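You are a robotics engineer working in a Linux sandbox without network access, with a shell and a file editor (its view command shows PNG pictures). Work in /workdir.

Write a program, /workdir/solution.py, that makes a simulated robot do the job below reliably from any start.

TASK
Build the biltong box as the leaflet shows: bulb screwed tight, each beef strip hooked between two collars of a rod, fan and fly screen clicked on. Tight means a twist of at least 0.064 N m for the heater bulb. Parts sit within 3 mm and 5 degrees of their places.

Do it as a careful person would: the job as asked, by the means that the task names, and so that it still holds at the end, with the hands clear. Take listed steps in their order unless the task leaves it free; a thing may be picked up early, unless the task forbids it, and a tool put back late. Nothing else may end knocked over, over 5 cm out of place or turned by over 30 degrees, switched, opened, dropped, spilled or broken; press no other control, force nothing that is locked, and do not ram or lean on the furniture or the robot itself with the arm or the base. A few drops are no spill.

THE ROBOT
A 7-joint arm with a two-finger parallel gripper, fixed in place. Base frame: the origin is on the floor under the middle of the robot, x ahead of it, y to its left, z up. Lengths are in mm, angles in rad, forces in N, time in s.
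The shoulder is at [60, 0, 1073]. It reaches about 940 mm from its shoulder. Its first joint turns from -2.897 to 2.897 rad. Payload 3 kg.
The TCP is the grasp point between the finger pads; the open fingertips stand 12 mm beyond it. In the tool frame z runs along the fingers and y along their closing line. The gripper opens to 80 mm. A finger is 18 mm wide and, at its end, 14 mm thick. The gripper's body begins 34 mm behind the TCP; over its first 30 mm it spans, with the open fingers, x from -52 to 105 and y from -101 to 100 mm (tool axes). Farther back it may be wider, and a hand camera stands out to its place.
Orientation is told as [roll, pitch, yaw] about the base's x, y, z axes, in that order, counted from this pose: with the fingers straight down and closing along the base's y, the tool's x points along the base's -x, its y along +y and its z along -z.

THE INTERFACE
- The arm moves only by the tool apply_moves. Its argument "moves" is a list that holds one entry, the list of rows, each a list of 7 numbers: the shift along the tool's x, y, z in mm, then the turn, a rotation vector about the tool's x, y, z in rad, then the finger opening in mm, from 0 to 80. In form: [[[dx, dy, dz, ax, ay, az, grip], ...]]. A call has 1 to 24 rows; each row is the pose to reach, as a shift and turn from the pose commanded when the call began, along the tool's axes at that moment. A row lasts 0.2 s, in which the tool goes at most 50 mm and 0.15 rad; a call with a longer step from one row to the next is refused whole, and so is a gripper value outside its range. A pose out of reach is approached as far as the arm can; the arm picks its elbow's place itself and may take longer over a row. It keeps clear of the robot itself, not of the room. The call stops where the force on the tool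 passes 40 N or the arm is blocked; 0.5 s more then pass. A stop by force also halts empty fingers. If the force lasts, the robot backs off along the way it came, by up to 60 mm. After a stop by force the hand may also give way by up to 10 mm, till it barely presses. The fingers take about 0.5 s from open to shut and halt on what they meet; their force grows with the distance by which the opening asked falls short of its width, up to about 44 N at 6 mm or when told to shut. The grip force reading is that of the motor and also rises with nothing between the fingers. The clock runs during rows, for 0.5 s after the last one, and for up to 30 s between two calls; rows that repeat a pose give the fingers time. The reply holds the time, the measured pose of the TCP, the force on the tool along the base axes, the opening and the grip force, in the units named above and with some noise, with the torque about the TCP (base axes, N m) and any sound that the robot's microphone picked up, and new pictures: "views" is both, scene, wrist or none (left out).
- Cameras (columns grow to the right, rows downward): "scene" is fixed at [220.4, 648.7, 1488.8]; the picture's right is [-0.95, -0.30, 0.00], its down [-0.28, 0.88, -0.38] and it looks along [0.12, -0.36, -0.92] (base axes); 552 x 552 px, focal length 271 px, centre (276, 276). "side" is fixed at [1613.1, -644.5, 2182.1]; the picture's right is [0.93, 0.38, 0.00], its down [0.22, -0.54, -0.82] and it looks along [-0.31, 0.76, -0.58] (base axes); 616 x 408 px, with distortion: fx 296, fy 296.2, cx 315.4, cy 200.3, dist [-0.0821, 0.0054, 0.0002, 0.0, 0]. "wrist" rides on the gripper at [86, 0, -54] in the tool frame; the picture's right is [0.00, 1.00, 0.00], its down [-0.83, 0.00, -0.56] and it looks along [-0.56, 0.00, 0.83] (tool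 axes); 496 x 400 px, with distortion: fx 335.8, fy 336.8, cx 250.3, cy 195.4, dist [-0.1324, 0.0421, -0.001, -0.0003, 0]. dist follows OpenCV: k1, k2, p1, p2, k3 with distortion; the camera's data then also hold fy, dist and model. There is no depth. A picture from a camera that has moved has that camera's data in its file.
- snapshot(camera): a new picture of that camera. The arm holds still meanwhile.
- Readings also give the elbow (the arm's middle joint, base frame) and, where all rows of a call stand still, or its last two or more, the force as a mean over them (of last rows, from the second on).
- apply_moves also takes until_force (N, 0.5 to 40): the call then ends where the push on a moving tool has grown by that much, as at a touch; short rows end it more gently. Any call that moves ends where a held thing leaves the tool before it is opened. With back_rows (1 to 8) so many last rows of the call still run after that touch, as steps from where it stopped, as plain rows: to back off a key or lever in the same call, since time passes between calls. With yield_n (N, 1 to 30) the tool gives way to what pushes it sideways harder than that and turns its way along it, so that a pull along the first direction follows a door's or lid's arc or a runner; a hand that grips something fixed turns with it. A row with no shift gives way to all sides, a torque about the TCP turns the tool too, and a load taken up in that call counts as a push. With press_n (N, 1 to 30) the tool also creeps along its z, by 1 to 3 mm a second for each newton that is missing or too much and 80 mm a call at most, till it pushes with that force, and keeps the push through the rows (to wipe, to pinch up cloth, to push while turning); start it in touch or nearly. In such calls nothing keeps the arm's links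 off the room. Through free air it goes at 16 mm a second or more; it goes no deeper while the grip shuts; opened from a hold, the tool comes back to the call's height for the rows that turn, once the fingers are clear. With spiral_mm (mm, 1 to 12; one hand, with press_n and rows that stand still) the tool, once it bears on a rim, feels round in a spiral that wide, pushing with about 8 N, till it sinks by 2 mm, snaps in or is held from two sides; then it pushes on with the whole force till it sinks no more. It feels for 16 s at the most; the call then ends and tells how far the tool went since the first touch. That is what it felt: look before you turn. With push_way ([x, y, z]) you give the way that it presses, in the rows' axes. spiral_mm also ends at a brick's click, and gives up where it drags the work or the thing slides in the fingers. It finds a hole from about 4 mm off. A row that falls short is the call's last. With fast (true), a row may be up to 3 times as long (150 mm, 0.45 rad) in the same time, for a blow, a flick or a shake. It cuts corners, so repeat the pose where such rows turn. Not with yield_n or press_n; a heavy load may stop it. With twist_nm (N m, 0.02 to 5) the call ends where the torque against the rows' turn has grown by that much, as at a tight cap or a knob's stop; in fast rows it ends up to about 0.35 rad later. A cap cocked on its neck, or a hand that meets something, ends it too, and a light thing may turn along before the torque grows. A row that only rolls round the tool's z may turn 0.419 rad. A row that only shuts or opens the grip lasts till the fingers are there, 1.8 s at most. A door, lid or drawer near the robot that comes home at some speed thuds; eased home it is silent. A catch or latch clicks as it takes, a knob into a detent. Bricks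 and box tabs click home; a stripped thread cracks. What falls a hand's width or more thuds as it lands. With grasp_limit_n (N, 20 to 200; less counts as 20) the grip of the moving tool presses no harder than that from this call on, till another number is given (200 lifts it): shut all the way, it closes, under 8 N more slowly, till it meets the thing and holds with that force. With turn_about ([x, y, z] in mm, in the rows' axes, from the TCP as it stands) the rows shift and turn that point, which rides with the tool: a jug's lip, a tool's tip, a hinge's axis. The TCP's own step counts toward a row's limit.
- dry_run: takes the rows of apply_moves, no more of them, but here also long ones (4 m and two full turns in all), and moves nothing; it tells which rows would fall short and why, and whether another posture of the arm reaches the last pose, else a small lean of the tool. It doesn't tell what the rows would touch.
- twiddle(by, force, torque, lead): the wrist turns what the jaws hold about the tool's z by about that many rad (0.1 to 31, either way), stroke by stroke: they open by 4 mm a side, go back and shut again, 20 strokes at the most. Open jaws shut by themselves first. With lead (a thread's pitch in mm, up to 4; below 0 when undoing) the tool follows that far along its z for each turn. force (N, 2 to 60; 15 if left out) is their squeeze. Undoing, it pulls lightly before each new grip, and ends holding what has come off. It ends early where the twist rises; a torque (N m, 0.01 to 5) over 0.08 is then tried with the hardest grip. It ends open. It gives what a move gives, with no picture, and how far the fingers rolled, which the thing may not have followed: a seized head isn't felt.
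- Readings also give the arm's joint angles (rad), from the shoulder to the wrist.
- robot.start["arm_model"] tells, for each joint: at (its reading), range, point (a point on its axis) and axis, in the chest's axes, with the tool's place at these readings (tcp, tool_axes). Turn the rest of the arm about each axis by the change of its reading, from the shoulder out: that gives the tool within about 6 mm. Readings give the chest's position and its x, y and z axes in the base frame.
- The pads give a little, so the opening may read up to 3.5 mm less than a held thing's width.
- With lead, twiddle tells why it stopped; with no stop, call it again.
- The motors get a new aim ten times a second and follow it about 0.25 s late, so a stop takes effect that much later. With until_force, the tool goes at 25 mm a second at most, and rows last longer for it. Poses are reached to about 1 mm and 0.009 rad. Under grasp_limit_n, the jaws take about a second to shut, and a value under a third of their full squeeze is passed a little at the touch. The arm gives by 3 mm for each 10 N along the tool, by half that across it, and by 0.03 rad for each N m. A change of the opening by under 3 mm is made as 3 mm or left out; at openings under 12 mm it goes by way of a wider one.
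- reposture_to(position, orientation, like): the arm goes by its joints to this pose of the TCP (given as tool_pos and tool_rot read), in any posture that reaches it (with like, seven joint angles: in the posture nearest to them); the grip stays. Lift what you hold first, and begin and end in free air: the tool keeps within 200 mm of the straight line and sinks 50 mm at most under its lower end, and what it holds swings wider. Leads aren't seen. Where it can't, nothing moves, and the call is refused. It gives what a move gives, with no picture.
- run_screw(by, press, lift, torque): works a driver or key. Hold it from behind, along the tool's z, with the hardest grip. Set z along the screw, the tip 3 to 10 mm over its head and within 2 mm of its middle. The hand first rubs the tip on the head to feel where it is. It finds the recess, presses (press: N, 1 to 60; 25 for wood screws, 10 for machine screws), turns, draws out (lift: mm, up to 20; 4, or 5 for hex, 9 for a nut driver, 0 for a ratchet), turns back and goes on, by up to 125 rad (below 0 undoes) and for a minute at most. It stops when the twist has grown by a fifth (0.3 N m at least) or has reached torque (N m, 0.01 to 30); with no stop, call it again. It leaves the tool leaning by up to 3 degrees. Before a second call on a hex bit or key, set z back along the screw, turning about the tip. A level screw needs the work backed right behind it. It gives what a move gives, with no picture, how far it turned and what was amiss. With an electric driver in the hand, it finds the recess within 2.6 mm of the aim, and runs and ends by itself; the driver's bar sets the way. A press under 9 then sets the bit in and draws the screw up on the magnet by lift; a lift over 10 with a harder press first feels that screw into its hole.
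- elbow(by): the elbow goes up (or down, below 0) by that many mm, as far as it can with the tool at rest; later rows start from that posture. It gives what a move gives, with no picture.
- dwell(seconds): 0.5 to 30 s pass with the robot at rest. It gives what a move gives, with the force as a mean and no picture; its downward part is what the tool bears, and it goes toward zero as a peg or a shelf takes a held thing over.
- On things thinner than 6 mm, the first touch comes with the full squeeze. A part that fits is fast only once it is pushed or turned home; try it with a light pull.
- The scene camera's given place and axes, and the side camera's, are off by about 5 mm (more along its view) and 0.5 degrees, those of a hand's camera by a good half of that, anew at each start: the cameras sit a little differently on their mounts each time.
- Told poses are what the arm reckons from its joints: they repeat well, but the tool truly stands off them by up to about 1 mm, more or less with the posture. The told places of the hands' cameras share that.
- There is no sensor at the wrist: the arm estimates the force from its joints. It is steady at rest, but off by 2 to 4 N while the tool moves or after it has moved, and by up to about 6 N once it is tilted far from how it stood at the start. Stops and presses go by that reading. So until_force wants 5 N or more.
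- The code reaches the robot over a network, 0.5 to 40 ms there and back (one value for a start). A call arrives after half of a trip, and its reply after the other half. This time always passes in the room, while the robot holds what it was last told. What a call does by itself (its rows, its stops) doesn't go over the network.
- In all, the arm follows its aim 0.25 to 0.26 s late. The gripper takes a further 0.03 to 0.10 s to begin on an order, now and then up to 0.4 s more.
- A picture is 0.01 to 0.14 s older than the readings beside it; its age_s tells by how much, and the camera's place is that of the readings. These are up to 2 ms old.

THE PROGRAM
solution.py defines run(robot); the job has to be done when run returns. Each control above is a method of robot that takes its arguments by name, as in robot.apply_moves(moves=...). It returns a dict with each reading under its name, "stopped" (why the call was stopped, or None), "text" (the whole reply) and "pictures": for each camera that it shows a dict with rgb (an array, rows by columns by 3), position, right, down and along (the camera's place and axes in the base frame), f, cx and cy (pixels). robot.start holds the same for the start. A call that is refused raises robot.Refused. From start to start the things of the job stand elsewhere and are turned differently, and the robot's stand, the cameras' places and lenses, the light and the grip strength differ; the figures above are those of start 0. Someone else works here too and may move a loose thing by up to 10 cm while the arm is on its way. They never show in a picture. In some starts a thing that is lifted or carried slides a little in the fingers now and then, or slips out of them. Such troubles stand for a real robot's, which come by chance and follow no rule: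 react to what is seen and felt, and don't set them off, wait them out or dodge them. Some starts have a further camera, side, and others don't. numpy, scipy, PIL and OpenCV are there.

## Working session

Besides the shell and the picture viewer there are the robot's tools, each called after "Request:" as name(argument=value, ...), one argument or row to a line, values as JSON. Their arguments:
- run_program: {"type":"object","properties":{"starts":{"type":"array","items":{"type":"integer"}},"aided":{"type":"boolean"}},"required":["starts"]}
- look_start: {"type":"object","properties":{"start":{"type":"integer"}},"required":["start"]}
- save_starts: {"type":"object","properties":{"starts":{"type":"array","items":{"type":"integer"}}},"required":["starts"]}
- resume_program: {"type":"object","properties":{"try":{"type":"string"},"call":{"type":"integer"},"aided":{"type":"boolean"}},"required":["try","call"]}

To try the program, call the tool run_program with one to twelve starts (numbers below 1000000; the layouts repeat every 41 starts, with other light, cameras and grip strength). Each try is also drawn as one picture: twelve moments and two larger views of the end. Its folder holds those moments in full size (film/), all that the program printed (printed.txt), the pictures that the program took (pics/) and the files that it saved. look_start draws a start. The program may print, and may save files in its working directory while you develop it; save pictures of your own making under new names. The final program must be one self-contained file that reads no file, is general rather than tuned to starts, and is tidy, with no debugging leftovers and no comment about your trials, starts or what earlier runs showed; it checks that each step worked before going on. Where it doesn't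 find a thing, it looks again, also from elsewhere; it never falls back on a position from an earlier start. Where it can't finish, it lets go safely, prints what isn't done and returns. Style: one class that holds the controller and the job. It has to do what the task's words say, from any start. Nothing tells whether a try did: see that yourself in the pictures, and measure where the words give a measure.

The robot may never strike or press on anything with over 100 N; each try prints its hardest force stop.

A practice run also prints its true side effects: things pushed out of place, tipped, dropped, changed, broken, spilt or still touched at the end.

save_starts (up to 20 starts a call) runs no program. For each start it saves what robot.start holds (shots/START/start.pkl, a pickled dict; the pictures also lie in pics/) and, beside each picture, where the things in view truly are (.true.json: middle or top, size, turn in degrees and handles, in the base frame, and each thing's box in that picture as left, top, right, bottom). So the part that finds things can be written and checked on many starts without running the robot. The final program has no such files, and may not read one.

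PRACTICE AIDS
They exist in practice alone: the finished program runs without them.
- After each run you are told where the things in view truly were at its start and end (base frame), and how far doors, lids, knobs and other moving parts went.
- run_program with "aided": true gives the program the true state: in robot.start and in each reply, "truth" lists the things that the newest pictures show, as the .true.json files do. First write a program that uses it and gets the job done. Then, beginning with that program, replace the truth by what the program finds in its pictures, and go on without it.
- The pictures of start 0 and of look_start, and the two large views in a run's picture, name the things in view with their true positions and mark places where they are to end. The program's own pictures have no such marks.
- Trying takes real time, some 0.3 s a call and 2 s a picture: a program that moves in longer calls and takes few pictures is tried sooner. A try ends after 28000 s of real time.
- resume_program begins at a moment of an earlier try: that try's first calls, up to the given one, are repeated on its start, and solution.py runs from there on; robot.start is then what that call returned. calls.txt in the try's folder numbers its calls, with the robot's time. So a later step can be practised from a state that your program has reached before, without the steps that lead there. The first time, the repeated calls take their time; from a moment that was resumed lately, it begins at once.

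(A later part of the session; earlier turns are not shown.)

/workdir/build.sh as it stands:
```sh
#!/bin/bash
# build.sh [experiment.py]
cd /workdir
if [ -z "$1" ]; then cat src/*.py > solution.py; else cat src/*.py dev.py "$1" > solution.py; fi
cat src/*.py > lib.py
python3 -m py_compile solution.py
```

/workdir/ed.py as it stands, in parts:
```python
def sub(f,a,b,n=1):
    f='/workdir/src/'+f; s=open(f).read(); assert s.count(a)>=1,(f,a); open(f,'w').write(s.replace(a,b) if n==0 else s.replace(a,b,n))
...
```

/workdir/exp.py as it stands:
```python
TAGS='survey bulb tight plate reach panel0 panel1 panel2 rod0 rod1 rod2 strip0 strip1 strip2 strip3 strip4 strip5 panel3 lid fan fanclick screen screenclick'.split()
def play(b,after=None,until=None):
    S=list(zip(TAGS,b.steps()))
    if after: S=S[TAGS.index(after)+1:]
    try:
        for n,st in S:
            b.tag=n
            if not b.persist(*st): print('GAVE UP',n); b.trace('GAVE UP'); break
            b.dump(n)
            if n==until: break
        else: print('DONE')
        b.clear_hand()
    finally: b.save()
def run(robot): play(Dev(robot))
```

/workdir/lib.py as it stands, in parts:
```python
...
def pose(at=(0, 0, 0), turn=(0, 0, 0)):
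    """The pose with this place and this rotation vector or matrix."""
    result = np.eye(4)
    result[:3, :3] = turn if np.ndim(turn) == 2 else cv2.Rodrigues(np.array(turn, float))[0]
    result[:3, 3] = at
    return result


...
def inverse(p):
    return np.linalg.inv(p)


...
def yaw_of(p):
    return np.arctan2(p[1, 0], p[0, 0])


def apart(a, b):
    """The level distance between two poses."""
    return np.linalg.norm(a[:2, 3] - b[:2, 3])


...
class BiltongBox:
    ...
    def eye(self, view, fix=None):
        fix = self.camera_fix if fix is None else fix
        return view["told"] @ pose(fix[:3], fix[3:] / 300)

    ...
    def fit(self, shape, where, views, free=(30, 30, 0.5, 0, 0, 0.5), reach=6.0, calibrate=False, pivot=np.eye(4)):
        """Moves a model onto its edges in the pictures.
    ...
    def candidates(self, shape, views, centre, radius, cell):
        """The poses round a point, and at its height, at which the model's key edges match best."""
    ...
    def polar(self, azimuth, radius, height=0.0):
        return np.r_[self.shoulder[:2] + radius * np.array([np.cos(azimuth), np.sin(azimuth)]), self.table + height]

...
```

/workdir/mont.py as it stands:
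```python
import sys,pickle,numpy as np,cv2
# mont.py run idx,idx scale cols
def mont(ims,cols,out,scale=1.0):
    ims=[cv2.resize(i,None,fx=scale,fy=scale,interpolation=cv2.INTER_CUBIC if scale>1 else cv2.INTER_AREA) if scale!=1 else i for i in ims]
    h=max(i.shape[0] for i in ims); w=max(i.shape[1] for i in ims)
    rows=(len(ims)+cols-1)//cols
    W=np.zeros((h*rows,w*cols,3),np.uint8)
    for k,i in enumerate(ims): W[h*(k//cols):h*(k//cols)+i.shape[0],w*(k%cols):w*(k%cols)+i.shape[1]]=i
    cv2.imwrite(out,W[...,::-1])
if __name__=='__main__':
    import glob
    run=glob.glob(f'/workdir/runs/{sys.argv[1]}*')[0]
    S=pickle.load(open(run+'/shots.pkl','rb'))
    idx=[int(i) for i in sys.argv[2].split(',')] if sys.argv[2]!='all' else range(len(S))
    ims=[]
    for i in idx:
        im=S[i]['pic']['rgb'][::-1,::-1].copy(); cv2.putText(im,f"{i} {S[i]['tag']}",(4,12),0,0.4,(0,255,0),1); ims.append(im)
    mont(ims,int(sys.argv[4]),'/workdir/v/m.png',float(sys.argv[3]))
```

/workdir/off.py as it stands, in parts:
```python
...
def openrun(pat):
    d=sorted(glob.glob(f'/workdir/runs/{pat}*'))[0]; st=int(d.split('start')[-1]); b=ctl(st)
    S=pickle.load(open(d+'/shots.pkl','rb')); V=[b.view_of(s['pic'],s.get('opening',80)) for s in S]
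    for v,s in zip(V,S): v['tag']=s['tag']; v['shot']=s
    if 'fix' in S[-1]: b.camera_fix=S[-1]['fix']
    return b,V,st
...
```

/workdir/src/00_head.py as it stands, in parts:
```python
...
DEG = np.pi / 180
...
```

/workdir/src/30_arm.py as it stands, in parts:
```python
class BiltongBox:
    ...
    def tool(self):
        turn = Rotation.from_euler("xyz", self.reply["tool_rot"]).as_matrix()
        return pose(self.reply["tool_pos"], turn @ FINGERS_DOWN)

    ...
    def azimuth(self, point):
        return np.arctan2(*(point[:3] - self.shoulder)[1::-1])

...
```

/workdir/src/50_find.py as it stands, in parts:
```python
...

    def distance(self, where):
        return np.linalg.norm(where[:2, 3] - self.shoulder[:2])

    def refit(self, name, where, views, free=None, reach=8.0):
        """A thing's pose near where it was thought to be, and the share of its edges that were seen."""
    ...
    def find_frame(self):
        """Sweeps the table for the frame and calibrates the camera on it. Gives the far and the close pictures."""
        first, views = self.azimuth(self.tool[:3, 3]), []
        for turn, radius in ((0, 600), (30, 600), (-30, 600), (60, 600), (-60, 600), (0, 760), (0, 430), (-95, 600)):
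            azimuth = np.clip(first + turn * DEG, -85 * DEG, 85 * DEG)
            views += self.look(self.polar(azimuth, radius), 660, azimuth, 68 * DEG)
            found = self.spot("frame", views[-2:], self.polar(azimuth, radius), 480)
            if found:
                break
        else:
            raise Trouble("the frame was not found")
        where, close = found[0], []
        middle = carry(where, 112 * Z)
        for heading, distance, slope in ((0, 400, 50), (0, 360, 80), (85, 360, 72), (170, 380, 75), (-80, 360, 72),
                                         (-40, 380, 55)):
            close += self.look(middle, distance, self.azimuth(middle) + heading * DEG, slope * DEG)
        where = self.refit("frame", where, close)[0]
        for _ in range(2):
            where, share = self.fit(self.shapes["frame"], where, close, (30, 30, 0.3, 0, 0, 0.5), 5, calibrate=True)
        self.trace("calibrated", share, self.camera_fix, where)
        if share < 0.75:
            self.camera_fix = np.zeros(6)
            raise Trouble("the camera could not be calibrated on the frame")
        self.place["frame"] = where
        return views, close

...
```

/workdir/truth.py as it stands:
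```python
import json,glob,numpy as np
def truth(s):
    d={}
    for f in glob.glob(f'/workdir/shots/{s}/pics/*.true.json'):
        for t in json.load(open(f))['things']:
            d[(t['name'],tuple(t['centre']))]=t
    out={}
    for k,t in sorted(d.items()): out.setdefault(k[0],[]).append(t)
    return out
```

```bash
cd /workdir; cat src/60_hand.py src/90_tmp.py
```

```text
    # ------------------------------------------------------------------ taking and letting go

    def hover(self, tool, height):
        return self.within_reach(shift(z=height) @ tool)

    def heading(self, tool):
        return self.azimuth(tool[:3, 3]) + self.twist(tool)[0]

    def holding_at(self, where):
        """The tool pose that puts the load at a pose."""
        return where @ inverse(self.held)

    def height_over(self, where):
        return (inverse(where) @ self.tool @ self.held)[2, 3]

    def grasp(self, name, where, grasp):
        """Comes down on a thing and shuts the fingers. False, with the fingers open, if they missed it."""
        opening, least, most = JAWS[name]
        target = where @ grasp
        self.jaws(opening)
        if not self.feel(shift(z=max(0.0, self.table + 13.5 - target[2, 3])) @ target):
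            self.trace("missed", name, self.reply["stopped"])
            return False
        if not least - 4 < self.jaws(0, grasp_limit_n=SQUEEZES.get(name, 200)) < most + 1.5:
            self.trace("missed", name, self.reply["opening"])
            self.jaws(opening)
            return False
        miss = inverse(target) @ self.tool
        self.load, self.held = name, inverse(grasp @ pose(miss[:3, 3] * [1, 0, 1], rotvec(miss) * Y))
        if self.shapes[name]["period"] == 0:
            self.held = self.held @ spin(Z, yaw_of(inverse(self.held) @ pose(turn=FINGERS_DOWN)))
        self.origin = self.aim @ self.held
        self.place.pop(name, None)
        self.st("took", name)
        return True

    def take(self, name, grasps):
        """Takes hold of a thing on the table."""
        for attempt in range(6):
            if name not in self.place or self.best_grasp(name, self.place[name], grasps, JAWS[name][0])[1] is None:
                self.search(name)
            grasp = self.choose(name, self.place[name], grasps, JAWS[name][0])
            self.grip = 80.0
            self.travel(self.hover(self.place[name] @ grasp, 130 + 10 * attempt))
            if self.confirm(name):
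                if self.grasp(name, self.place[name], grasp):
                    return
                grasps = [(cost + 6 * (other is grasp), other) for cost, other in grasps]
                self.go(self.hover(self.aim, 130), step=25)
        raise Trouble(f"the {name} could not be picked up")

    def lift(self):
        self.go(self.hover(self.aim, 40), step=12)

    def bring(self, seats, opening, **view):
        """Carries the load over the frame, looks at both, and gives the seat that suits."""
        grasp = inverse(self.held)
        seat = self.best_seat(self.load, seats, grasp, opening)[1]
        if seat is None:
            raise Trouble(f"there is no room to put the {self.load} in")
        self.goal = self.locate("frame", self.heading(self.place["frame"] @ seat @ grasp), **view) @ seat
        return self.goal

    def come_over(self, where):
        """Carries the load to a pose from above, the last of the way by feel."""
        tool = self.holding_at(where)
        self.travel(self.hover(tool, np.clip(self.raised(tool)[2, 3] - tool[2, 3], 0, 25)))
        if self.load in WATCHED:
            self.picture()
        self.feel(self.holding_at(where))

    def stir(self, where, half, sway, along, depth=1.5):
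        """Stirs the load, which meets a rim at this pose and is twice half long, so that it drops in."""
        path = []
        for k in range(41):
            one, other, lengthwise = sway * np.sin(2 * np.pi * k / np.array([8.0, 5.7, 13.3]))
            path.append(where @ pose((along * lengthwise, (one + other) / 2, 2 - (2 + depth) * k / 40),
                                     Z * (one - other) / half / 2))
        self.move(*map(self.holding_at, path + [where @ shift(z=-depth)]))

    def lower_into(self, seat, slack, half):
        """Lowers the load till it rests within slack of its seat, stirring it in where it meets a rim."""
        for attempt in range(4):
            if self.feel(self.holding_at(seat @ shift(z=-8)), 7, 3):
                break
            height = self.height_over(seat)
            self.st("seat", attempt, height)
            if height < slack:
                return
            if attempt < 3:
                self.stir(seat @ shift(z=height), half, 2.0 + attempt, 0.8)
        raise Trouble(f"the {self.load} did not go into its seat")

    def slide_down(self, seat, depth):
        """Feeds the held panel into grooves of this depth and lets it down to their bottom."""
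        mouth = seat @ shift(z=depth)
        self.feel(self.holding_at(mouth @ shift(z=6)))
        for attempt in range(6):
            if self.feel(self.holding_at(mouth @ shift(z=-14)), 6, 2):
                break
            height = self.height_over(mouth)
            self.st("mouth", attempt, height)
            self.stir(mouth @ shift(z=height), self.bulk[self.load][0][1][0], 2.2 + 0.4 * attempt, 0.7 + 0.5 * attempt)
        else:
            raise Trouble(f"the {self.load} panel did not enter its grooves")
        for _ in range(3):
            if self.feel(self.holding_at(seat @ shift(z=12)), 12):
                break
            self.st("down", self.height_over(seat))
        touched = not self.feel(self.holding_at(seat @ shift(z=-8)), 8, 2)
        self.st("bottom", self.height_over(seat))
        if not touched or self.height_over(seat) > 16:
            raise Trouble(f"the {self.load} panel did not come to the bottom of its grooves")

    def way_out_of_rack(self):
        """The poses that lift the held panel out of the rack, leaning it toward the robot where the reach needs that."""
        path, lean = [], 0.0
        for rise in (11, 22, 33, *range(50, 251, 20)):
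            for _ in range(40):
                tool = self.holding_at(self.origin @ spin(X, lean, 212 * Z) @ shift(z=rise))
                if self.stretch(tool) <= STRETCH or rise <= 33:
                    break
                lean += DEG
            path.append(tool)
        return path

    def hook_on(self, seat):
        """Hangs the held strip over a rod or the stand's bar."""
        for way in UNHOOK[::-1]:
            if not self.feel(self.holding_at(seat @ way), 7, 10 if way is UNHOOK[-1] else 4):
                self.st("hook on", way)
        touched = not self.feel(self.holding_at(seat @ shift(z=-7)), 6, 2)
        self.st("hung", self.height_over(seat))
        if not touched or self.height_over(seat) > 3.5:
            self.unhook(seat)
            raise Trouble("the hook did not catch")

    def unhook(self, where):
        for way in UNHOOK:
            if not self.feel(self.holding_at(where @ way), 8, 4):
                self.st("unhook", way)

    def unload(self):
        """Notes that the load has left the fingers, and where it is likely to lie. Gives its name."""
        name, last, self.load = self.load, self.tool @ self.held, None
        middle = np.mean(self.bulk[name][0], axis=0)
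        if self.goal is not None and apart(self.goal, last) < 30:
            self.place[name] = self.goal
        elif apart(self.origin, last) < 30:
            self.place[name] = pose(carry(self.origin, middle), Z * yaw_of(self.origin)) @ pose(-middle)
        else:
            self.place[name] = pose([*last[:2, 3], self.table], Z * yaw_of(last))
        return name

    def release(self, opening):
        """Lets go and draws the fingers out."""
        self.unload()
        self.jaws(opening)
        self.go(self.within_reach(self.aim @ shift(z=-45)), step=15)

    def put_back(self):
        """Returns the load to where it was taken from."""
        name, self.goal = self.load, None
        self.feel(self.raised(self.aim), 20)
        if name == "hook":
            self.come_over(self.origin @ UNHOOK[-1])
            self.hook_on(self.origin)
        elif HOLDERS.get(name) == "rack":
            way = self.way_out_of_rack()[:3:-1]
            self.travel(way[0])
            self.go(*way)
            self.slide_down(self.origin, 30)
        else:
            self.come_over(self.origin @ shift(z=30))
            self.feel(self.holding_at(self.origin @ shift(z=-8)), 7, 3)
        self.release(JAWS[name][0])

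    def clear_hand(self):
        """Puts down what the hand holds, at worst on whatever is below it, and rises."""
        if self.load:
            with contextlib.suppress(Trouble, self.robot.Refused):
                self.put_back()
        if self.load:
            with contextlib.suppress(Trouble, self.robot.Refused):
                self.feel(shift(z=self.table - self.aim[2, 3]) @ self.aim, 7)
                self.release(JAWS[self.load][0])
        self.feel(self.raised(self.aim), 20)

    def sits(self, name):
        """Whether the thing that has just left the hand is seen at its goal."""
        if self.goal is None or self.place.get(name) is not self.goal:
            return False
        self.grip = 80.0
        self.go(self.hover(self.aim, 60))
        views, middle = [self.picture()], carry(self.goal, np.mean(self.bulk[name][0], axis=0))
        for turn in (None, 0.0, 1.0):
            if turn is not None:
                views = self.look(middle, 300, self.azimuth(middle) + turn, 72 * DEG)
            found, share = self.fit(self.shapes[name], self.goal, views, (2, 2, 2, 0.02, 0.02, 0.03), 6)
            self.trace("sits", name, share, inverse(self.goal) @ found)
            if share > SEATED[name] and np.linalg.norm(carry(found @ inverse(self.goal), middle) - middle) < 4.5:
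                del self.place[name]
                return True
        return False

    def built_in(self, name, low, high):
        """Notes that a box in or on a thing is now filled."""
        self.shapes[name] = dict(self.shapes[name], solids=np.vstack([self.shapes[name]["solids"], [(low, high)]]))
        self.bulk[name] = self.bulk[name] + [(low, high)]

    def note_reply(self): pass
    def trace(self,*a): pass
    def st(self,*a): pass
```

```bash
cd /workdir; cat src/70_job.py; cat off.py S ed.py
```

```text
    # ------------------------------------------------------------------ the steps of the leaflet

    def set_bulb(self):
        self.take("bulb", GRASPS["bulb"])
        self.lift()
        seat = self.bring(BULB_SEATS, 36)
        self.come_over(seat @ shift(z=135))
        self.feel(self.holding_at(seat @ shift(z=25)), 15)
        self.picture()
        self.lower_into(seat, 8, 200)
        self.release(36)
        return self.sits("bulb")

    def tighten_bulb(self):
        """Screws the bulb down in strokes short enough for the hand to stay clear of the posts."""
        grasp = hand(47.5 * Z)
        seat = min(BULB_SEATS, key=lambda s: abs(self.twist(self.place["frame"] @ s @ grasp)[0]))
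        home = self.locate("frame", self.heading(self.place["frame"] @ seat @ grasp)) @ seat @ grasp
        self.grip = 36.0
        self.travel(self.hover(home, 135))
        if not self.feel(home, 15):
            raise Trouble("the hand met something on its way to the bulb")
        stops = 0
        for _ in range(60):
            self.go(home @ spin(Z, -0.3))
            self.reply = self.robot.twiddle(by=0.58, force=15, torque=0.078, lead=2.5)
            self.resync()
            self.st("tw")
            self.grip = max(34.0, self.reply["opening"])
            stops = stops + 1 if "twist" in (self.reply["stopped"] or "") else 0
            if stops == 3 or self.reply["stopped"] and not stops:
                break
        self.go(home)
        self.jaws(44)
        self.feel(self.hover(home, 45), 15)
        self.goal = self.place["bulb"] = home @ inverse(grasp) @ shift(z=-6.5)
        return self.sits("bulb") and stops == 3

    def right_plate(self):
        """Rests the plate on the lid's ring to take it anew with the hand upright."""
        upright = hand(17.5 * Z, yaw_of(inverse(self.held) @ pose(turn=FINGERS_DOWN)))
        lid = self.locate("lid", self.azimuth(self.place["lid"][:3, 3]), 0.0, 260.0)
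        rest = min((lid @ pose(28 * Z, Z * k * np.pi / 6) for k in range(12)),
                   key=lambda where: self.strain(where @ upright, 22) + self.strain(self.holding_at(where), 22))
        self.come_over(rest @ shift(z=35))
        self.lower_into(rest, 6, 83)
        self.origin = rest
        self.unload()
        self.jaws(22)
        self.go(shift(z=4) @ self.aim, rest @ shift(z=4) @ upright)
        if not self.grasp("plate", rest, upright):
            raise Trouble("the plate could not be taken anew")
        self.lift()

    def clear_plate(self):
        """Slides the frame aside by the bulb if its posts leave no room to take the plate."""
        self.grip = 80.0
        frame = self.locate("frame", self.azimuth(self.place["frame"][:3, 3]))
        goal = self.plan_shove("frame", lambda _: self.best_grasp("plate", self.place["plate"], GRASPS["plate"], 22)[0],
                               turns=[yaw_of(inverse(self.home.get("frame", frame)) @ frame) / DEG])[1]
        if goal is not None:
            self.shove("frame", goal, "bulb", frame @ shift(z=28.5))
            if not self.tighten_bulb():
                raise Trouble("the bulb is no longer tight")

    def frame_trouble(self, frame):
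        """How hard it is to get at the seats of panels and strips, and at the rods, with the frame at this pose."""
        if any(self.stretch(frame @ seat @ hand((147 + ENTRIES["hook"]) * Z)) > STRETCH for seat in STRIP_SEATS):
            return np.inf
        total = 2 * max(0.0, 430 - self.span("frame", frame)[0])
        for kind, _, side in PANELS:
            if total < np.inf:
                total += self.cheapest(GRASPS[kind], lambda g: self.best_seat(kind, either_way(side), g, 16)[0])[0]
        return total

    def set_frame_right(self):
        """Slides the frame by the plate's tab to where its seats are within reach, if it has to."""
        for _ in range(3):
            goal = self.plan_shove("frame", self.frame_trouble)[1]
            if goal is None:
                return True
            self.shove("frame", goal, "plate", self.place["frame"] @ PLATE_SEAT)
            self.grip = 80.0
            self.locate("frame", self.azimuth(self.place["frame"][:3, 3]))
        return self.frame_trouble(self.place["frame"]) < np.inf

    def lay_plate(self):
        seats = either_way(PLATE_SEAT)
        self.clear_plate()
        self.take("plate", GRASPS["plate"])
        self.lift()
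        if self.best_seat("plate", seats, inverse(self.held), 22)[0] > REGRASP:
            self.right_plate()
        seat = self.bring(seats, 22, back=20.0, height=420.0)
        self.come_over(seat @ shift(z=160))
        self.feel(self.holding_at(seat @ shift(z=14)), 15)
        self.lower_into(seat, 4.5, 83)
        self.release(22)
        return self.sits("plate")

    def locate_panel(self, name, slot):
        """The pose of a panel in the rack."""
        self.grip = 80.0
        for _ in range(3):
            rack = self.place["rack"]
            top = carry(rack, (0, slot, 170))
            views = self.look(top, 300, yaw_of(rack) + 90 * DEG, 55 * DEG)
            views += self.look(top, 230, self.azimuth(top) + wrap(yaw_of(rack) - self.azimuth(top), np.pi), 65 * DEG)
            seen, share = self.refit("rack", rack, views)
            if share < ENOUGH["rack"]:
                self.search("rack")
                continue
            self.place["rack"] = seen
            where, share = max((self.refit(name, seen @ shift(y=slot) @ spin(X, lean, 12 * Z), views,
                                           (10, 2, 0, 0.03, 0, 0.02)) for lean in (0, -0.03, 0.03)), key=lambda pair: pair[1])
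            if share >= ENOUGH[name]:
                return where
        raise Trouble(f"the {name} panel was not found")

    def panel_ways(self, kind, where, grasps):
        """The costs of taking a panel straight to its seat, and by way of the rack's nearest slot."""
        straight = self.best_grasp(kind, where, grasps, 18)[0]
        if straight < REGRASP:
            return straight, np.inf
        nearest = self.best_grasp(kind, self.place["rack"] @ shift(y=NEAR_SLOT), grasps, 18)[0]
        return straight, REGRASP + nearest + self.best_grasp(kind, where, GRASPS[kind], 18)[0]

    def rack_trouble(self, panels, grasps, rack):
        """How hard it is to get at these panels with the rack at this pose."""
        total = 0.0
        for (kind, slot, _), options in sorted(zip(panels, grasps), key=lambda pair: -pair[0][1]):
            if total < np.inf:
                total += min(self.panel_ways(kind, rack @ shift(y=slot), options))
        return total

    def clear_way_for_rack(self, trouble):
        """Slides the lid aside if it stands where the rack is badly needed. Gives the pose for the rack, or None."""
        least, goal = self.plan_shove("rack", trouble)
        ideal, wanted = self.plan_shove("rack", trouble, ("lid",)) if least > 70 else (least, goal)
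        if ideal < least - 25 and wanted is not None:
            swept = self.footprint("rack", wanted, between(self.place["rack"], wanted, 0.5))
            lid = self.locate("lid", self.azimuth(self.place["lid"][:3, 3]), 0.0, 260.0)
            aside = self.plan_shove("lid", lambda _: 10 * max(0.0, 8 - self.gap(swept, self.place.keys() - {"lid"})))[1]
            if aside is not None:
                self.shove("lid", aside, "lid", lid)
                goal = self.plan_shove("rack", trouble)[1]
        return goal

    def take_panel(self, index):
        """Draws a panel out of the rack, which is first slid within reach. False if it must be taken anew."""
        (name, slot, _), *rest = panels = self.panels[index:]
        self.place.pop(name, None)
        self.stock_rack(panels)
        grasps = [self.seated(kind, either_way(side), 16) for kind, _, side in panels]
        for chances in (2, 1, 0):
            where = self.locate_panel(name, slot)
            goal = self.clear_way_for_rack(partial(self.rack_trouble, panels, grasps)) if chances else None
            if goal is None:
                break
            self.shove("rack", goal, name, where)
        straight, detour = self.panel_ways(name, where, grasps[0])
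        grasp = self.choose(name, where, grasps[0] if straight <= detour else GRASPS[name], 18)
        self.travel(shift(z=33) @ where @ grasp)
        if not self.grasp(name, where, grasp):
            raise Trouble(f"the {name} panel could not be picked up")
        way, self.origin = self.way_out_of_rack(), self.place["rack"] @ shift(y=slot)
        self.go(*way)
        self.stock_rack(rest)
        return straight <= detour

    def slide_in_panel(self, index):
        name, _, side = self.panels[index]
        if not self.take_panel(index):
            self.origin, self.panels[index] = self.place["rack"] @ shift(y=NEAR_SLOT), (name, NEAR_SLOT, side)
            self.put_back()
            self.take_panel(index)
        seat = self.bring(either_way(side), 14, back=70.0)
        self.travel(self.hover(self.holding_at(seat), 228))
        self.slide_down(seat, 200)
        self.release(16)
        return self.sits(name)

    def stock_rack(self, panels):
        """Notes which panels stand in the rack."""
        self.shapes["rack"] = rack_model(panels)
        self.bulk["rack"] = rack_bulk(panels)

    def lay_rod(self, seat):
        seats = either_way(seat)
        if "rod" not in self.place and self.spare_rods:
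            self.place["rod"] = self.place["cradle"] @ self.spare_rods.pop(0)
        self.take("rod", GRASPS["rod"])
        handle = inverse(self.place["cradle"]) @ self.aim
        goal = self.plan_shove("cradle", lambda cradle: self.strain(cradle @ handle, 12, ("cradle",)) + sum(
            self.best_grasp("rod", cradle @ rod, GRASPS["rod"], 20)[0] for rod in self.spare_rods))[1]
        if goal is not None:
            self.drag("cradle", goal)
            self.origin = self.aim @ self.held
        self.lift()
        rolled = [self.held @ spin(X, roll * DEG, ROD_HEIGHT * Z) for roll in range(-36, 37, 3)]
        held = self.cheapest([(abs(held[1, 2]) / DEG * 0.5, held) for held in rolled],
                             lambda held: self.best_seat("rod", seats, inverse(held), 16)[0])[1]
        if held is None:
            notch = max((self.place["cradle"] @ shift(y=y) for y in (36, -36)), key=partial(apart, self.place["frame"]))
            self.origin = pose(notch[:3, 3], self.origin[:3, :3])
            raise Trouble("the rod has to be taken anew where there is more room")
        self.origin, self.held = self.holding_at(self.origin) @ held, held
        seat = self.bring(seats, 16)
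        self.come_over(seat @ shift(z=42))
        self.stir(seat @ shift(z=37.5), 99, 1.7, 1.0, 6.0)
        self.lower_into(seat, 7, 99)
        self.release(16)
        return self.sits("rod")

    def hang_strip(self, index):
        seats, free = [STRIP_SEATS[index]], (6, 3, 0.5, 0.05, 0.02, 0.05)
        grasps = self.seated("hook", seats, 20)
        self.place.pop("hook", None)
        self.grip = 80.0
        where = self.place["stand"] @ shift(x=37 * index - 92.5)
        views = self.look(carry(where, 130 * Z), 200, yaw_of(where) - 60 * DEG, 50 * DEG)
        where, share = max((self.refit("hook", way, views, free) for way in either_way(where)), key=lambda pair: pair[1])
        if share < ENOUGH["hook"]:
            self.search("stand")
            raise Trouble("the strip was not at its place")
        grasp = self.choose("hook", where, grasps, 24)
        self.travel(self.within_reach(where @ grasp @ shift(z=-60)))
        where = self.refit("hook", where, views + [self.picture()], free)[0]
        self.go(self.within_reach(where @ grasp @ shift(z=-60)))
        if not self.grasp("hook", where, grasp):
            raise Trouble("the strip could not be picked up")
        self.unhook(self.origin)
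        seat = self.bring(seats, 20)
        self.come_over(seat @ shift(y=15, z=ENTRIES["hook"]))
        self.hook_on(seat)
        self.release(20)
        return self.sits("hook")

    def put_on_lid(self):
        self.grip = 80.0
        self.locate("frame", self.azimuth(self.place["frame"][:3, 3]))
        seats = either_way(shift(z=216))
        self.take("lid", self.seated("lid", seats, 66))
        self.lift()
        seat = self.goal = self.place["frame"] @ self.best_seat("lid", seats, inverse(self.held), 66)[1]
        self.come_over(seat @ shift(z=14))
        self.lower_into(seat, 3.5, 100)
        self.release(72)
        if not self.sits("lid"):
            return False
        self.place["lid"], self.ceiling = seat, 300.0
        return True

    def over_vent(self, height):
        """Looks at the lid and gives the pose at this height over its middle."""
        heading = self.azimuth(self.place["lid"][:3, 3])
        return pose(carry(self.locate("lid", heading, 25.0, 150.0), height * Z), Z * heading)

    def set_on_vent(self, name):
        self.take(name, GRASPS[name])
        self.lift()
        self.snaps = 0
        seat = self.goal = self.over_vent(VENT_HEIGHTS[name])
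        self.come_over(seat @ shift(z=16))
        self.stir(seat @ shift(z=9), 200, 1.7, 1.0, 2.5)
        self.lower_into(seat, 5, 200)
        self.release(72)
        return self.sits(name)

    def click_home(self, name):
        """Presses on the rim of the fan or the screen with both fingertips till it snaps in."""
        self.grip = 80.0
        top = self.over_vent(VENT_HEIGHTS[name] + self.bulk[name][0][1][2])
        self.grip = JAWS[name][1] - 16
        self.travel(top @ hand(24 * Z))
        self.feel(top @ hand(6 * Z), 6, 2)
        self.st("touch", (inverse(top) @ self.tool)[2, 3] - 12)
        while not self.snaps and self.force[2] < 36 and self.aim[2, 3] > top[2, 3] - 6:
            if not self.move(*[shift(z=-1.0) @ self.aim] * 3):
                break
        self.st("pushed", (inverse(top) @ self.tool)[2, 3] - 12)
        self.go(top @ hand(40 * Z), step=10)
        return self.snaps > 0

    # ------------------------------------------------------------------ the job

    def steps(self):
        """Each step's name, its work, the thing that it moves and the room that it fills in the frame."""
        def panel(index, label):
            kind, _, side = PANELS[index]
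            return label, partial(self.slide_in_panel, index), kind, ("frame", *np.sort(carry(side, BULK[kind][0]), axis=0))

        return [("finding the parts", self.survey, None, None),
                ("the bulb", self.set_bulb, "bulb", None), ("tightening the bulb", self.tighten_bulb, None, None),
                ("the drip plate", self.lay_plate, "plate", ("frame", (-83, -53, 24), (83, 53, 77))),
                ("bringing the frame within reach", self.set_frame_right, None, None),
                panel(0, "end panel 1"), panel(1, "end panel 2"), panel(2, "the back panel"),
                *((f"rod {k + 1}", partial(self.lay_rod, seat), "rod", None) for k, seat in enumerate(ROD_SEATS)),
                *((f"strip {k + 1}", partial(self.hang_strip, k), "hook", None) for k in range(len(STRIP_SEATS))),
                panel(3, "the front panel"), ("the lid", self.put_on_lid, "lid", None),
                ("the fan", partial(self.set_on_vent, "fan"), "fan", ("lid", (-21, -21, 28), (21, 21, 50))),
                ("clicking the fan home", partial(self.click_home, "fan"), None, None),
                ("the fly screen", partial(self.set_on_vent, "screen"), "screen", None),
                ("clicking the fly screen home", partial(self.click_home, "screen"), None, None)]

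    def persist(self, label, work, name, room):
        """Tries a step till its check shows that it worked. False if it never does."""
        for _ in range(5):
            self.goal = None
            try:
                self.right_elbow()
                done = work() is not False
            except (Trouble, self.robot.Refused) as trouble:
                print(f"{label}: {trouble}")
                self.trace("TROUBLE", label, trouble)
                self.clear_hand()
                done = name is not None and self.sits(name)
            if done:
                if room is not None:
                    self.built_in(*room)
                return True
        return False

    def build(self):
        """Does the steps in their order and says which are left if one of them cannot be done."""
        steps = self.steps()
        while steps and self.persist(*steps[0]):
            steps.pop(0)
        self.clear_hand()
        print("Not done: " + ", ".join(step[0] for step in steps) if steps else "The biltong box is built.")
from lib import *
import pickle,glob
from mont import mont
from truth import truth
from scipy.optimize import minimize
np.set_printoptions(precision=2,suppress=True,linewidth=170)
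def fmt(p): return f"{p[:3,3].round(2)} yaw {np.degrees(yaw_of(p)):.2f} z {p[:3,2].round(4).tolist()}"
class R: pass
def ctl(start):
    r=R(); r.start=pickle.load(open(f'/workdir/shots/{start%41 if start%41<20 else 0}/start.pkl','rb')); return BiltongBox(r)
def openrun(pat):
    d=sorted(glob.glob(f'/workdir/runs/{pat}*'))[0]; st=int(d.split('start')[-1]); b=ctl(st)
    S=pickle.load(open(d+'/shots.pkl','rb')); V=[b.view_of(s['pic'],s.get('opening',80)) for s in S]
    for v,s in zip(V,S): v['tag']=s['tag']; v['shot']=s
    if 'fix' in S[-1]: b.camera_fix=S[-1]['fix']
    return b,V,st
def tp(t): return pose([*t['centre'][:2],740],Z*t['yaw']*DEG)
def draw(b,v,items,scale=2,crop=False):
    im=cv2.resize(v['rgb'].astype(np.uint8),None,fx=scale,fy=scale,interpolation=cv2.INTER_CUBIC); al=[]
    for shape,where in items:
        pts=b.visible_edges(shape,where,v)[0]
        if not len(pts): continue
        m=b.match_edges(shape,where,v,1.5); px=b.project(v,carry(where,pts)); ok=(m['weight']>0)&(np.abs(np.sum(px*m['normal'],1)-m['goal'])<0.9); al.append(px)
        for p,o in zip(px,ok): cv2.circle(im,tuple(np.round(((p+.5)*scale-.5)*16).astype(int)),14,(0,255,0) if o else (255,0,255),-1,cv2.LINE_AA,4)
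    if crop and al:
        c=(np.vstack(al).max(0)+np.vstack(al).min(0))/2*scale; x=int(np.clip(c[0]-crop/2,0,im.shape[1]-crop)); y=int(np.clip(c[1]-crop/2,0,im.shape[0]-crop)); im=im[y:y+crop,x:x+crop]
    return im[::-1,::-1].copy()
def dims(b,build,x0,where,views,free=(30,30,0,0,0,.5),span=3.0,rounds=3):
    x=np.array(x0,float)
    def score(x,w,sig):
        sh=build(*x); t=n=0
        for v in views:
            m=b.match_edges(sh,w,v,2.5)
            if m:
                r=np.sum(b.project(v,carry(w,m['points']))*m['normal'],1)-m['goal']; t+=np.sum(m['weight']*np.exp(-.5*(r/sig)**2)); n+=len(r)
        return t/max(n,1)
    for k in range(rounds):
        where,q=b.fit(build(*x),where,views,free,4)
        for i in range(len(x)):
            g=np.linspace(-1,1,13)*span/2.5**k; sc=[score(x+d*np.eye(len(x))[i],where,1.0) for d in g]; x[i]+=g[np.argmax(sc)]
    where,q=b.fit(build(*x),where,views,free,3)
    return x,where,q
def state(pat):
    p=sorted(glob.glob('/workdir/runs/'+pat))[-1]; st=int(p.split('start')[-1].split('/')[0]); b=ctl(st); b.__dict__.update(pickle.load(open(p,'rb'))); return b
#!/usr/bin/env python3
# S run [start,..] : one line per step
import sys,glob,re
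for d in sorted(glob.glob(f'/workdir/runs/{sys.argv[1]}*'),key=lambda d:int(d.split('start')[-1])):
    if len(sys.argv)>2 and d.split('start')[-1] not in sys.argv[2].split(','): continue
    print('==',d.split('/')[-1]); out=[]
    for l in open(d+'/log.txt'):
        m=re.match(r'\[(\d+) p(-?\d+)\] (.*)',l)
        if not m: continue
        t=m[3]; w=t.split()
        v=re.search(r'\[([^\]]*)\]',t); v=[float(x) for x in v[1].split()] if v and re.fullmatch(r'[-\d. e+]*',v[1]) else None
        if w[0]=='DUMP': print(' ',w[1]+'@'+m[1],' '.join(out)); out=[]
        elif w[0]=='chose': out.append(f'c{float(w[2]):.0f}')
        elif w[0]=='took': out.append('g'+re.search(r'op \S+ (\d+)',t)[1])
        elif w[0]=='sits': out.append(f'sits{w[2]}({",".join(f"{x:.0f}" for x in v)})p{m[2]}')
        elif w[0] in('seat','mouth'): out.append(f'{w[0]}{float(w[2]):.1f}')
        elif w[0] in('bottom','down','hung','touch'): out.append(f'{w[0]}{float(w[1]):.1f}')
        elif w[0]=='pushed': out.append(f'pushed{float(w[1]):.1f}/{v[2]:.0f}N')
        elif w[0]=='held':
            if abs(float(w[4]))>1.6 or abs(float(w[5]))>2.3 or float(w[3])<0.4: out.append(f'HELD({w[2]},{w[3]},{w[4]},{w[5]})p{m[2]}')
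        elif w[0]=='shove':
            if v and any(v) or 'yaw' not in t or abs(float(re.search(r'yaw (\S+)',t)[1]))>1: out.append('SHOVE '+w[1]+' '+w[2]+str(v)+(re.search(r'yaw (\S+)',t) or [0,''])[1])
        elif w[0]=='tw':
            if 'stopped' in t: out.append('tw'+re.search(r'rolled: (\S+)',t)[1])
        elif w[0] in('ELBOW','missed','TROUBLE','GAVE','NOTE','unhook','hook') and not (w[0]=='hook' and w[1]!='on'): out.append(f'<{m[1]} p{m[2]} '+t[:95].strip()+'>')
        elif w[0]=='calibrated': out.append('cal'+w[1])
        elif w[0]=='red': out.append('red'+str(v))
    if out: print('  ...',' '.join(out))
def sub(f,a,b,n=1):
    f='/workdir/src/'+f; s=open(f).read(); assert s.count(a)>=1,(f,a); open(f,'w').write(s.replace(a,b) if n==0 else s.replace(a,b,n))
def cut(f,a,b,new):
    f='/workdir/src/'+f; s=open(f).read(); i=s.index(a); j=len(s) if b is None else s.index(b,i); open(f,'w').write(s[:i]+new+s[j:])
```

```bash
cd /workdir; cp -r src src_v5; cat > /tmp/e.py <<'EOF'
import sys; sys.path.insert(0,'/workdir')
from ed import *
sub('50_find.py','''        where = self.refit("frame", where, close)[0]
        for _ in range(2):
            where, share = self.fit(self.shapes["frame"], where, close, (30, 30, 0.3, 0, 0, 0.5), 5, calibrate=True)
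''','''        for reach in (24, 12, 5):
            where, share = self.fit(self.shapes["frame"], where, close, (30, 30, 0.3, 0, 0, 0.5), reach, calibrate=True)
''')
EOF
python3 /tmp/e.py; cat t21.py; ls runs | tail -30
```

```text
from off import *
import sys,time
def calib(b,where,close,plan):
    b.camera_fix=np.zeros(6)
    for k,r in plan:
        where,share=b.fit(b.shapes['frame'],where,close,(30,30,0.3*k,0,0,.5),r,calibrate=k)
    return where,share
rng=np.random.default_rng(0)
for run,far,cl in (('036_start17',0,range(1,7)),('036_start7',0,range(1,7)),('036_start19',0,None),('036_start14',0,None)):
    b,V,st=openrun(run); fix=b.camera_fix.copy(); F=V[10]['shot']['place']['frame'] if run!='036_start17' else V[25]['shot']['place']['frame']
    cl=cl or [i for i,v in enumerate(V[:12]) if i>0 and 'frame' not in v['shot']['place']]
    close=[V[i] for i in cl]; told=[b.eye(v) for v in close]; f0=b.eye(V[far]); res=[]
    for t in range(12):
        e=rng.normal(size=6)*np.array([2.5,2.5,4,2.2,2.2,2.2]); E=inverse(pose(e[:3],e[3:]/300))
        for v,p in zip(close,told): v['told']=p@E
        V[far]['told']=f0@E; b.camera_fix=np.zeros(6)
        w0,s0=b.refit('frame',F,[V[far]],reach=6)
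        res.append([s0]+[calib(b,w0,close,p)[1] for p in (((0,8),(1,5),(1,5)),((1,16),(1,8),(1,4)),((1,24),(1,12),(1,5)))])
    print(run,len(cl),fix); print(np.array(res).T)
030_start0
030_start1
030_start2
030_start3
031_start2
032_start2
033_start1
033_start4
033_start5
033_start7
034_start4
034_start5
034_start6
034_start8
035_start10
035_start11
035_start12
035_start13
035_start8
035_start9
036_start11
036_start13
036_start14
036_start15
036_start16
036_start17
036_start18
036_start19
036_start7
037_start4
```

View /workdir/start0/pics/000_scene.png

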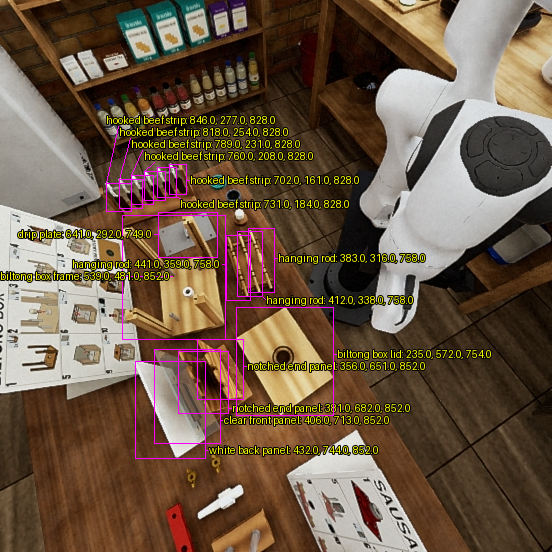

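```bash
cd /workdir; ./build.sh exp.py; cat > t22.py <<'EOF'
from off import *
import sys,time
rng=np.random.default_rng(0)
for run in ('036_start17','036_start7','036_start19','036_start14','036_start13','036_start11'):
    b,V,st=openrun(run); F=[v['shot']['place']['frame'] for v in V if 'frame' in v['shot']['place']][3]
    v=V[0]; f0=b.eye(v); out=[]
    for t in range(5):
        e=rng.normal(size=6)*np.array([2.5,2.5,4,2.2,2.2,2.2]); v['told']=f0@inverse(pose(e[:3],e[3:]/300)); b.camera_fix=np.zeros(6)
        az=np.clip(b.azimuth(b.tool[:3,3]),-85*DEG,85*DEG)
        C=b.candidates(b.shapes['frame'],[v],b.polar(az,600),480,5)
        row=[]
        for free,reach in (((30,30,0,0,0,.5),4),((30,30,10,.02,.02,.5),8)):
            R_=[b.fit(b.shapes['frame'],c,[v],free,reach) for c in C]
            good=[s for w,s in R_ if apart(w,F)<25]; bad=[s for w,s in R_ if apart(w,F)>=25]
            row+=[max(good+[0]),max(bad+[0])]
        out.append(row)
    print(run); print(np.array(out).T)
EOF
python3 t22.py
```

```text
036_start17
[[0.88 0.63 0.7  0.79 0.76]
 [0.21 0.22 0.17 0.21 0.23]
 [0.92 0.92 0.92 0.92 0.92]
 [0.32 0.36 0.36 0.31 0.36]]
036_start7
[[0.85 0.63 0.71 0.84 0.56]
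 [0.26 0.23 0.24 0.25 0.24]
 [0.85 0.85 0.85 0.85 0.86]
 [0.27 0.35 0.26 0.26 0.38]]
036_start19
[[0.51 0.64 0.48 0.66 0.62]
 [0.24 0.26 0.25 0.29 0.25]
 [0.68 0.68 0.68 0.68 0.68]
 [0.3  0.31 0.29 0.31 0.28]]
036_start14
[[0.   0.   0.   0.   0.  ]
 [0.24 0.35 0.35 0.25 0.33]
 [0.   0.   0.   0.   0.  ]
 [0.39 0.39 0.39 0.38 0.34]]
036_start13
[[0.77 0.76 0.71 0.8  0.64]
 [0.29 0.32 0.3  0.31 0.28]
 [0.81 0.81 0.81 0.81 0.81]
 [0.29 0.3  0.31 0.32 0.31]]
036_start11
[[0.79 0.5  0.6  0.8  0.72]
 [0.33 0.22 0.3  0.31 0.31]
 [0.81 0.81 0.81 0.81 0.81]
 [0.34 0.28 0.3  0.31 0.31]]
```

```bash
cd /workdir; cat > /tmp/e.py <<'EOF'
import sys; sys.path.insert(0,'/workdir')
from ed import *
sub('50_find.py','''self.polar(azimuth, radius), 480)
            if found:''','''self.polar(azimuth, radius), 480, free=(30, 30, 10, 0.02, 0.02, 0.5))
            if found:''')
sub('50_find.py','''        where, close = found[0], []
''','''        where, close = self.on_table(found[0]), []
''')
sub('50_find.py','''    def distance(self, where):''','''    def on_table(self, where):
        """The pose, set level on the table."""
        return pose([*where[:2, 3], self.table], Z * yaw_of(where))

    def distance(self, where):''')
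sub('60_hand.py','pose([*last[:2, 3], self.table], Z * yaw_of(last))','self.on_table(last)')
EOF
python3 /tmp/e.py; ./build.sh exp.py
```

```text
(no output)
```

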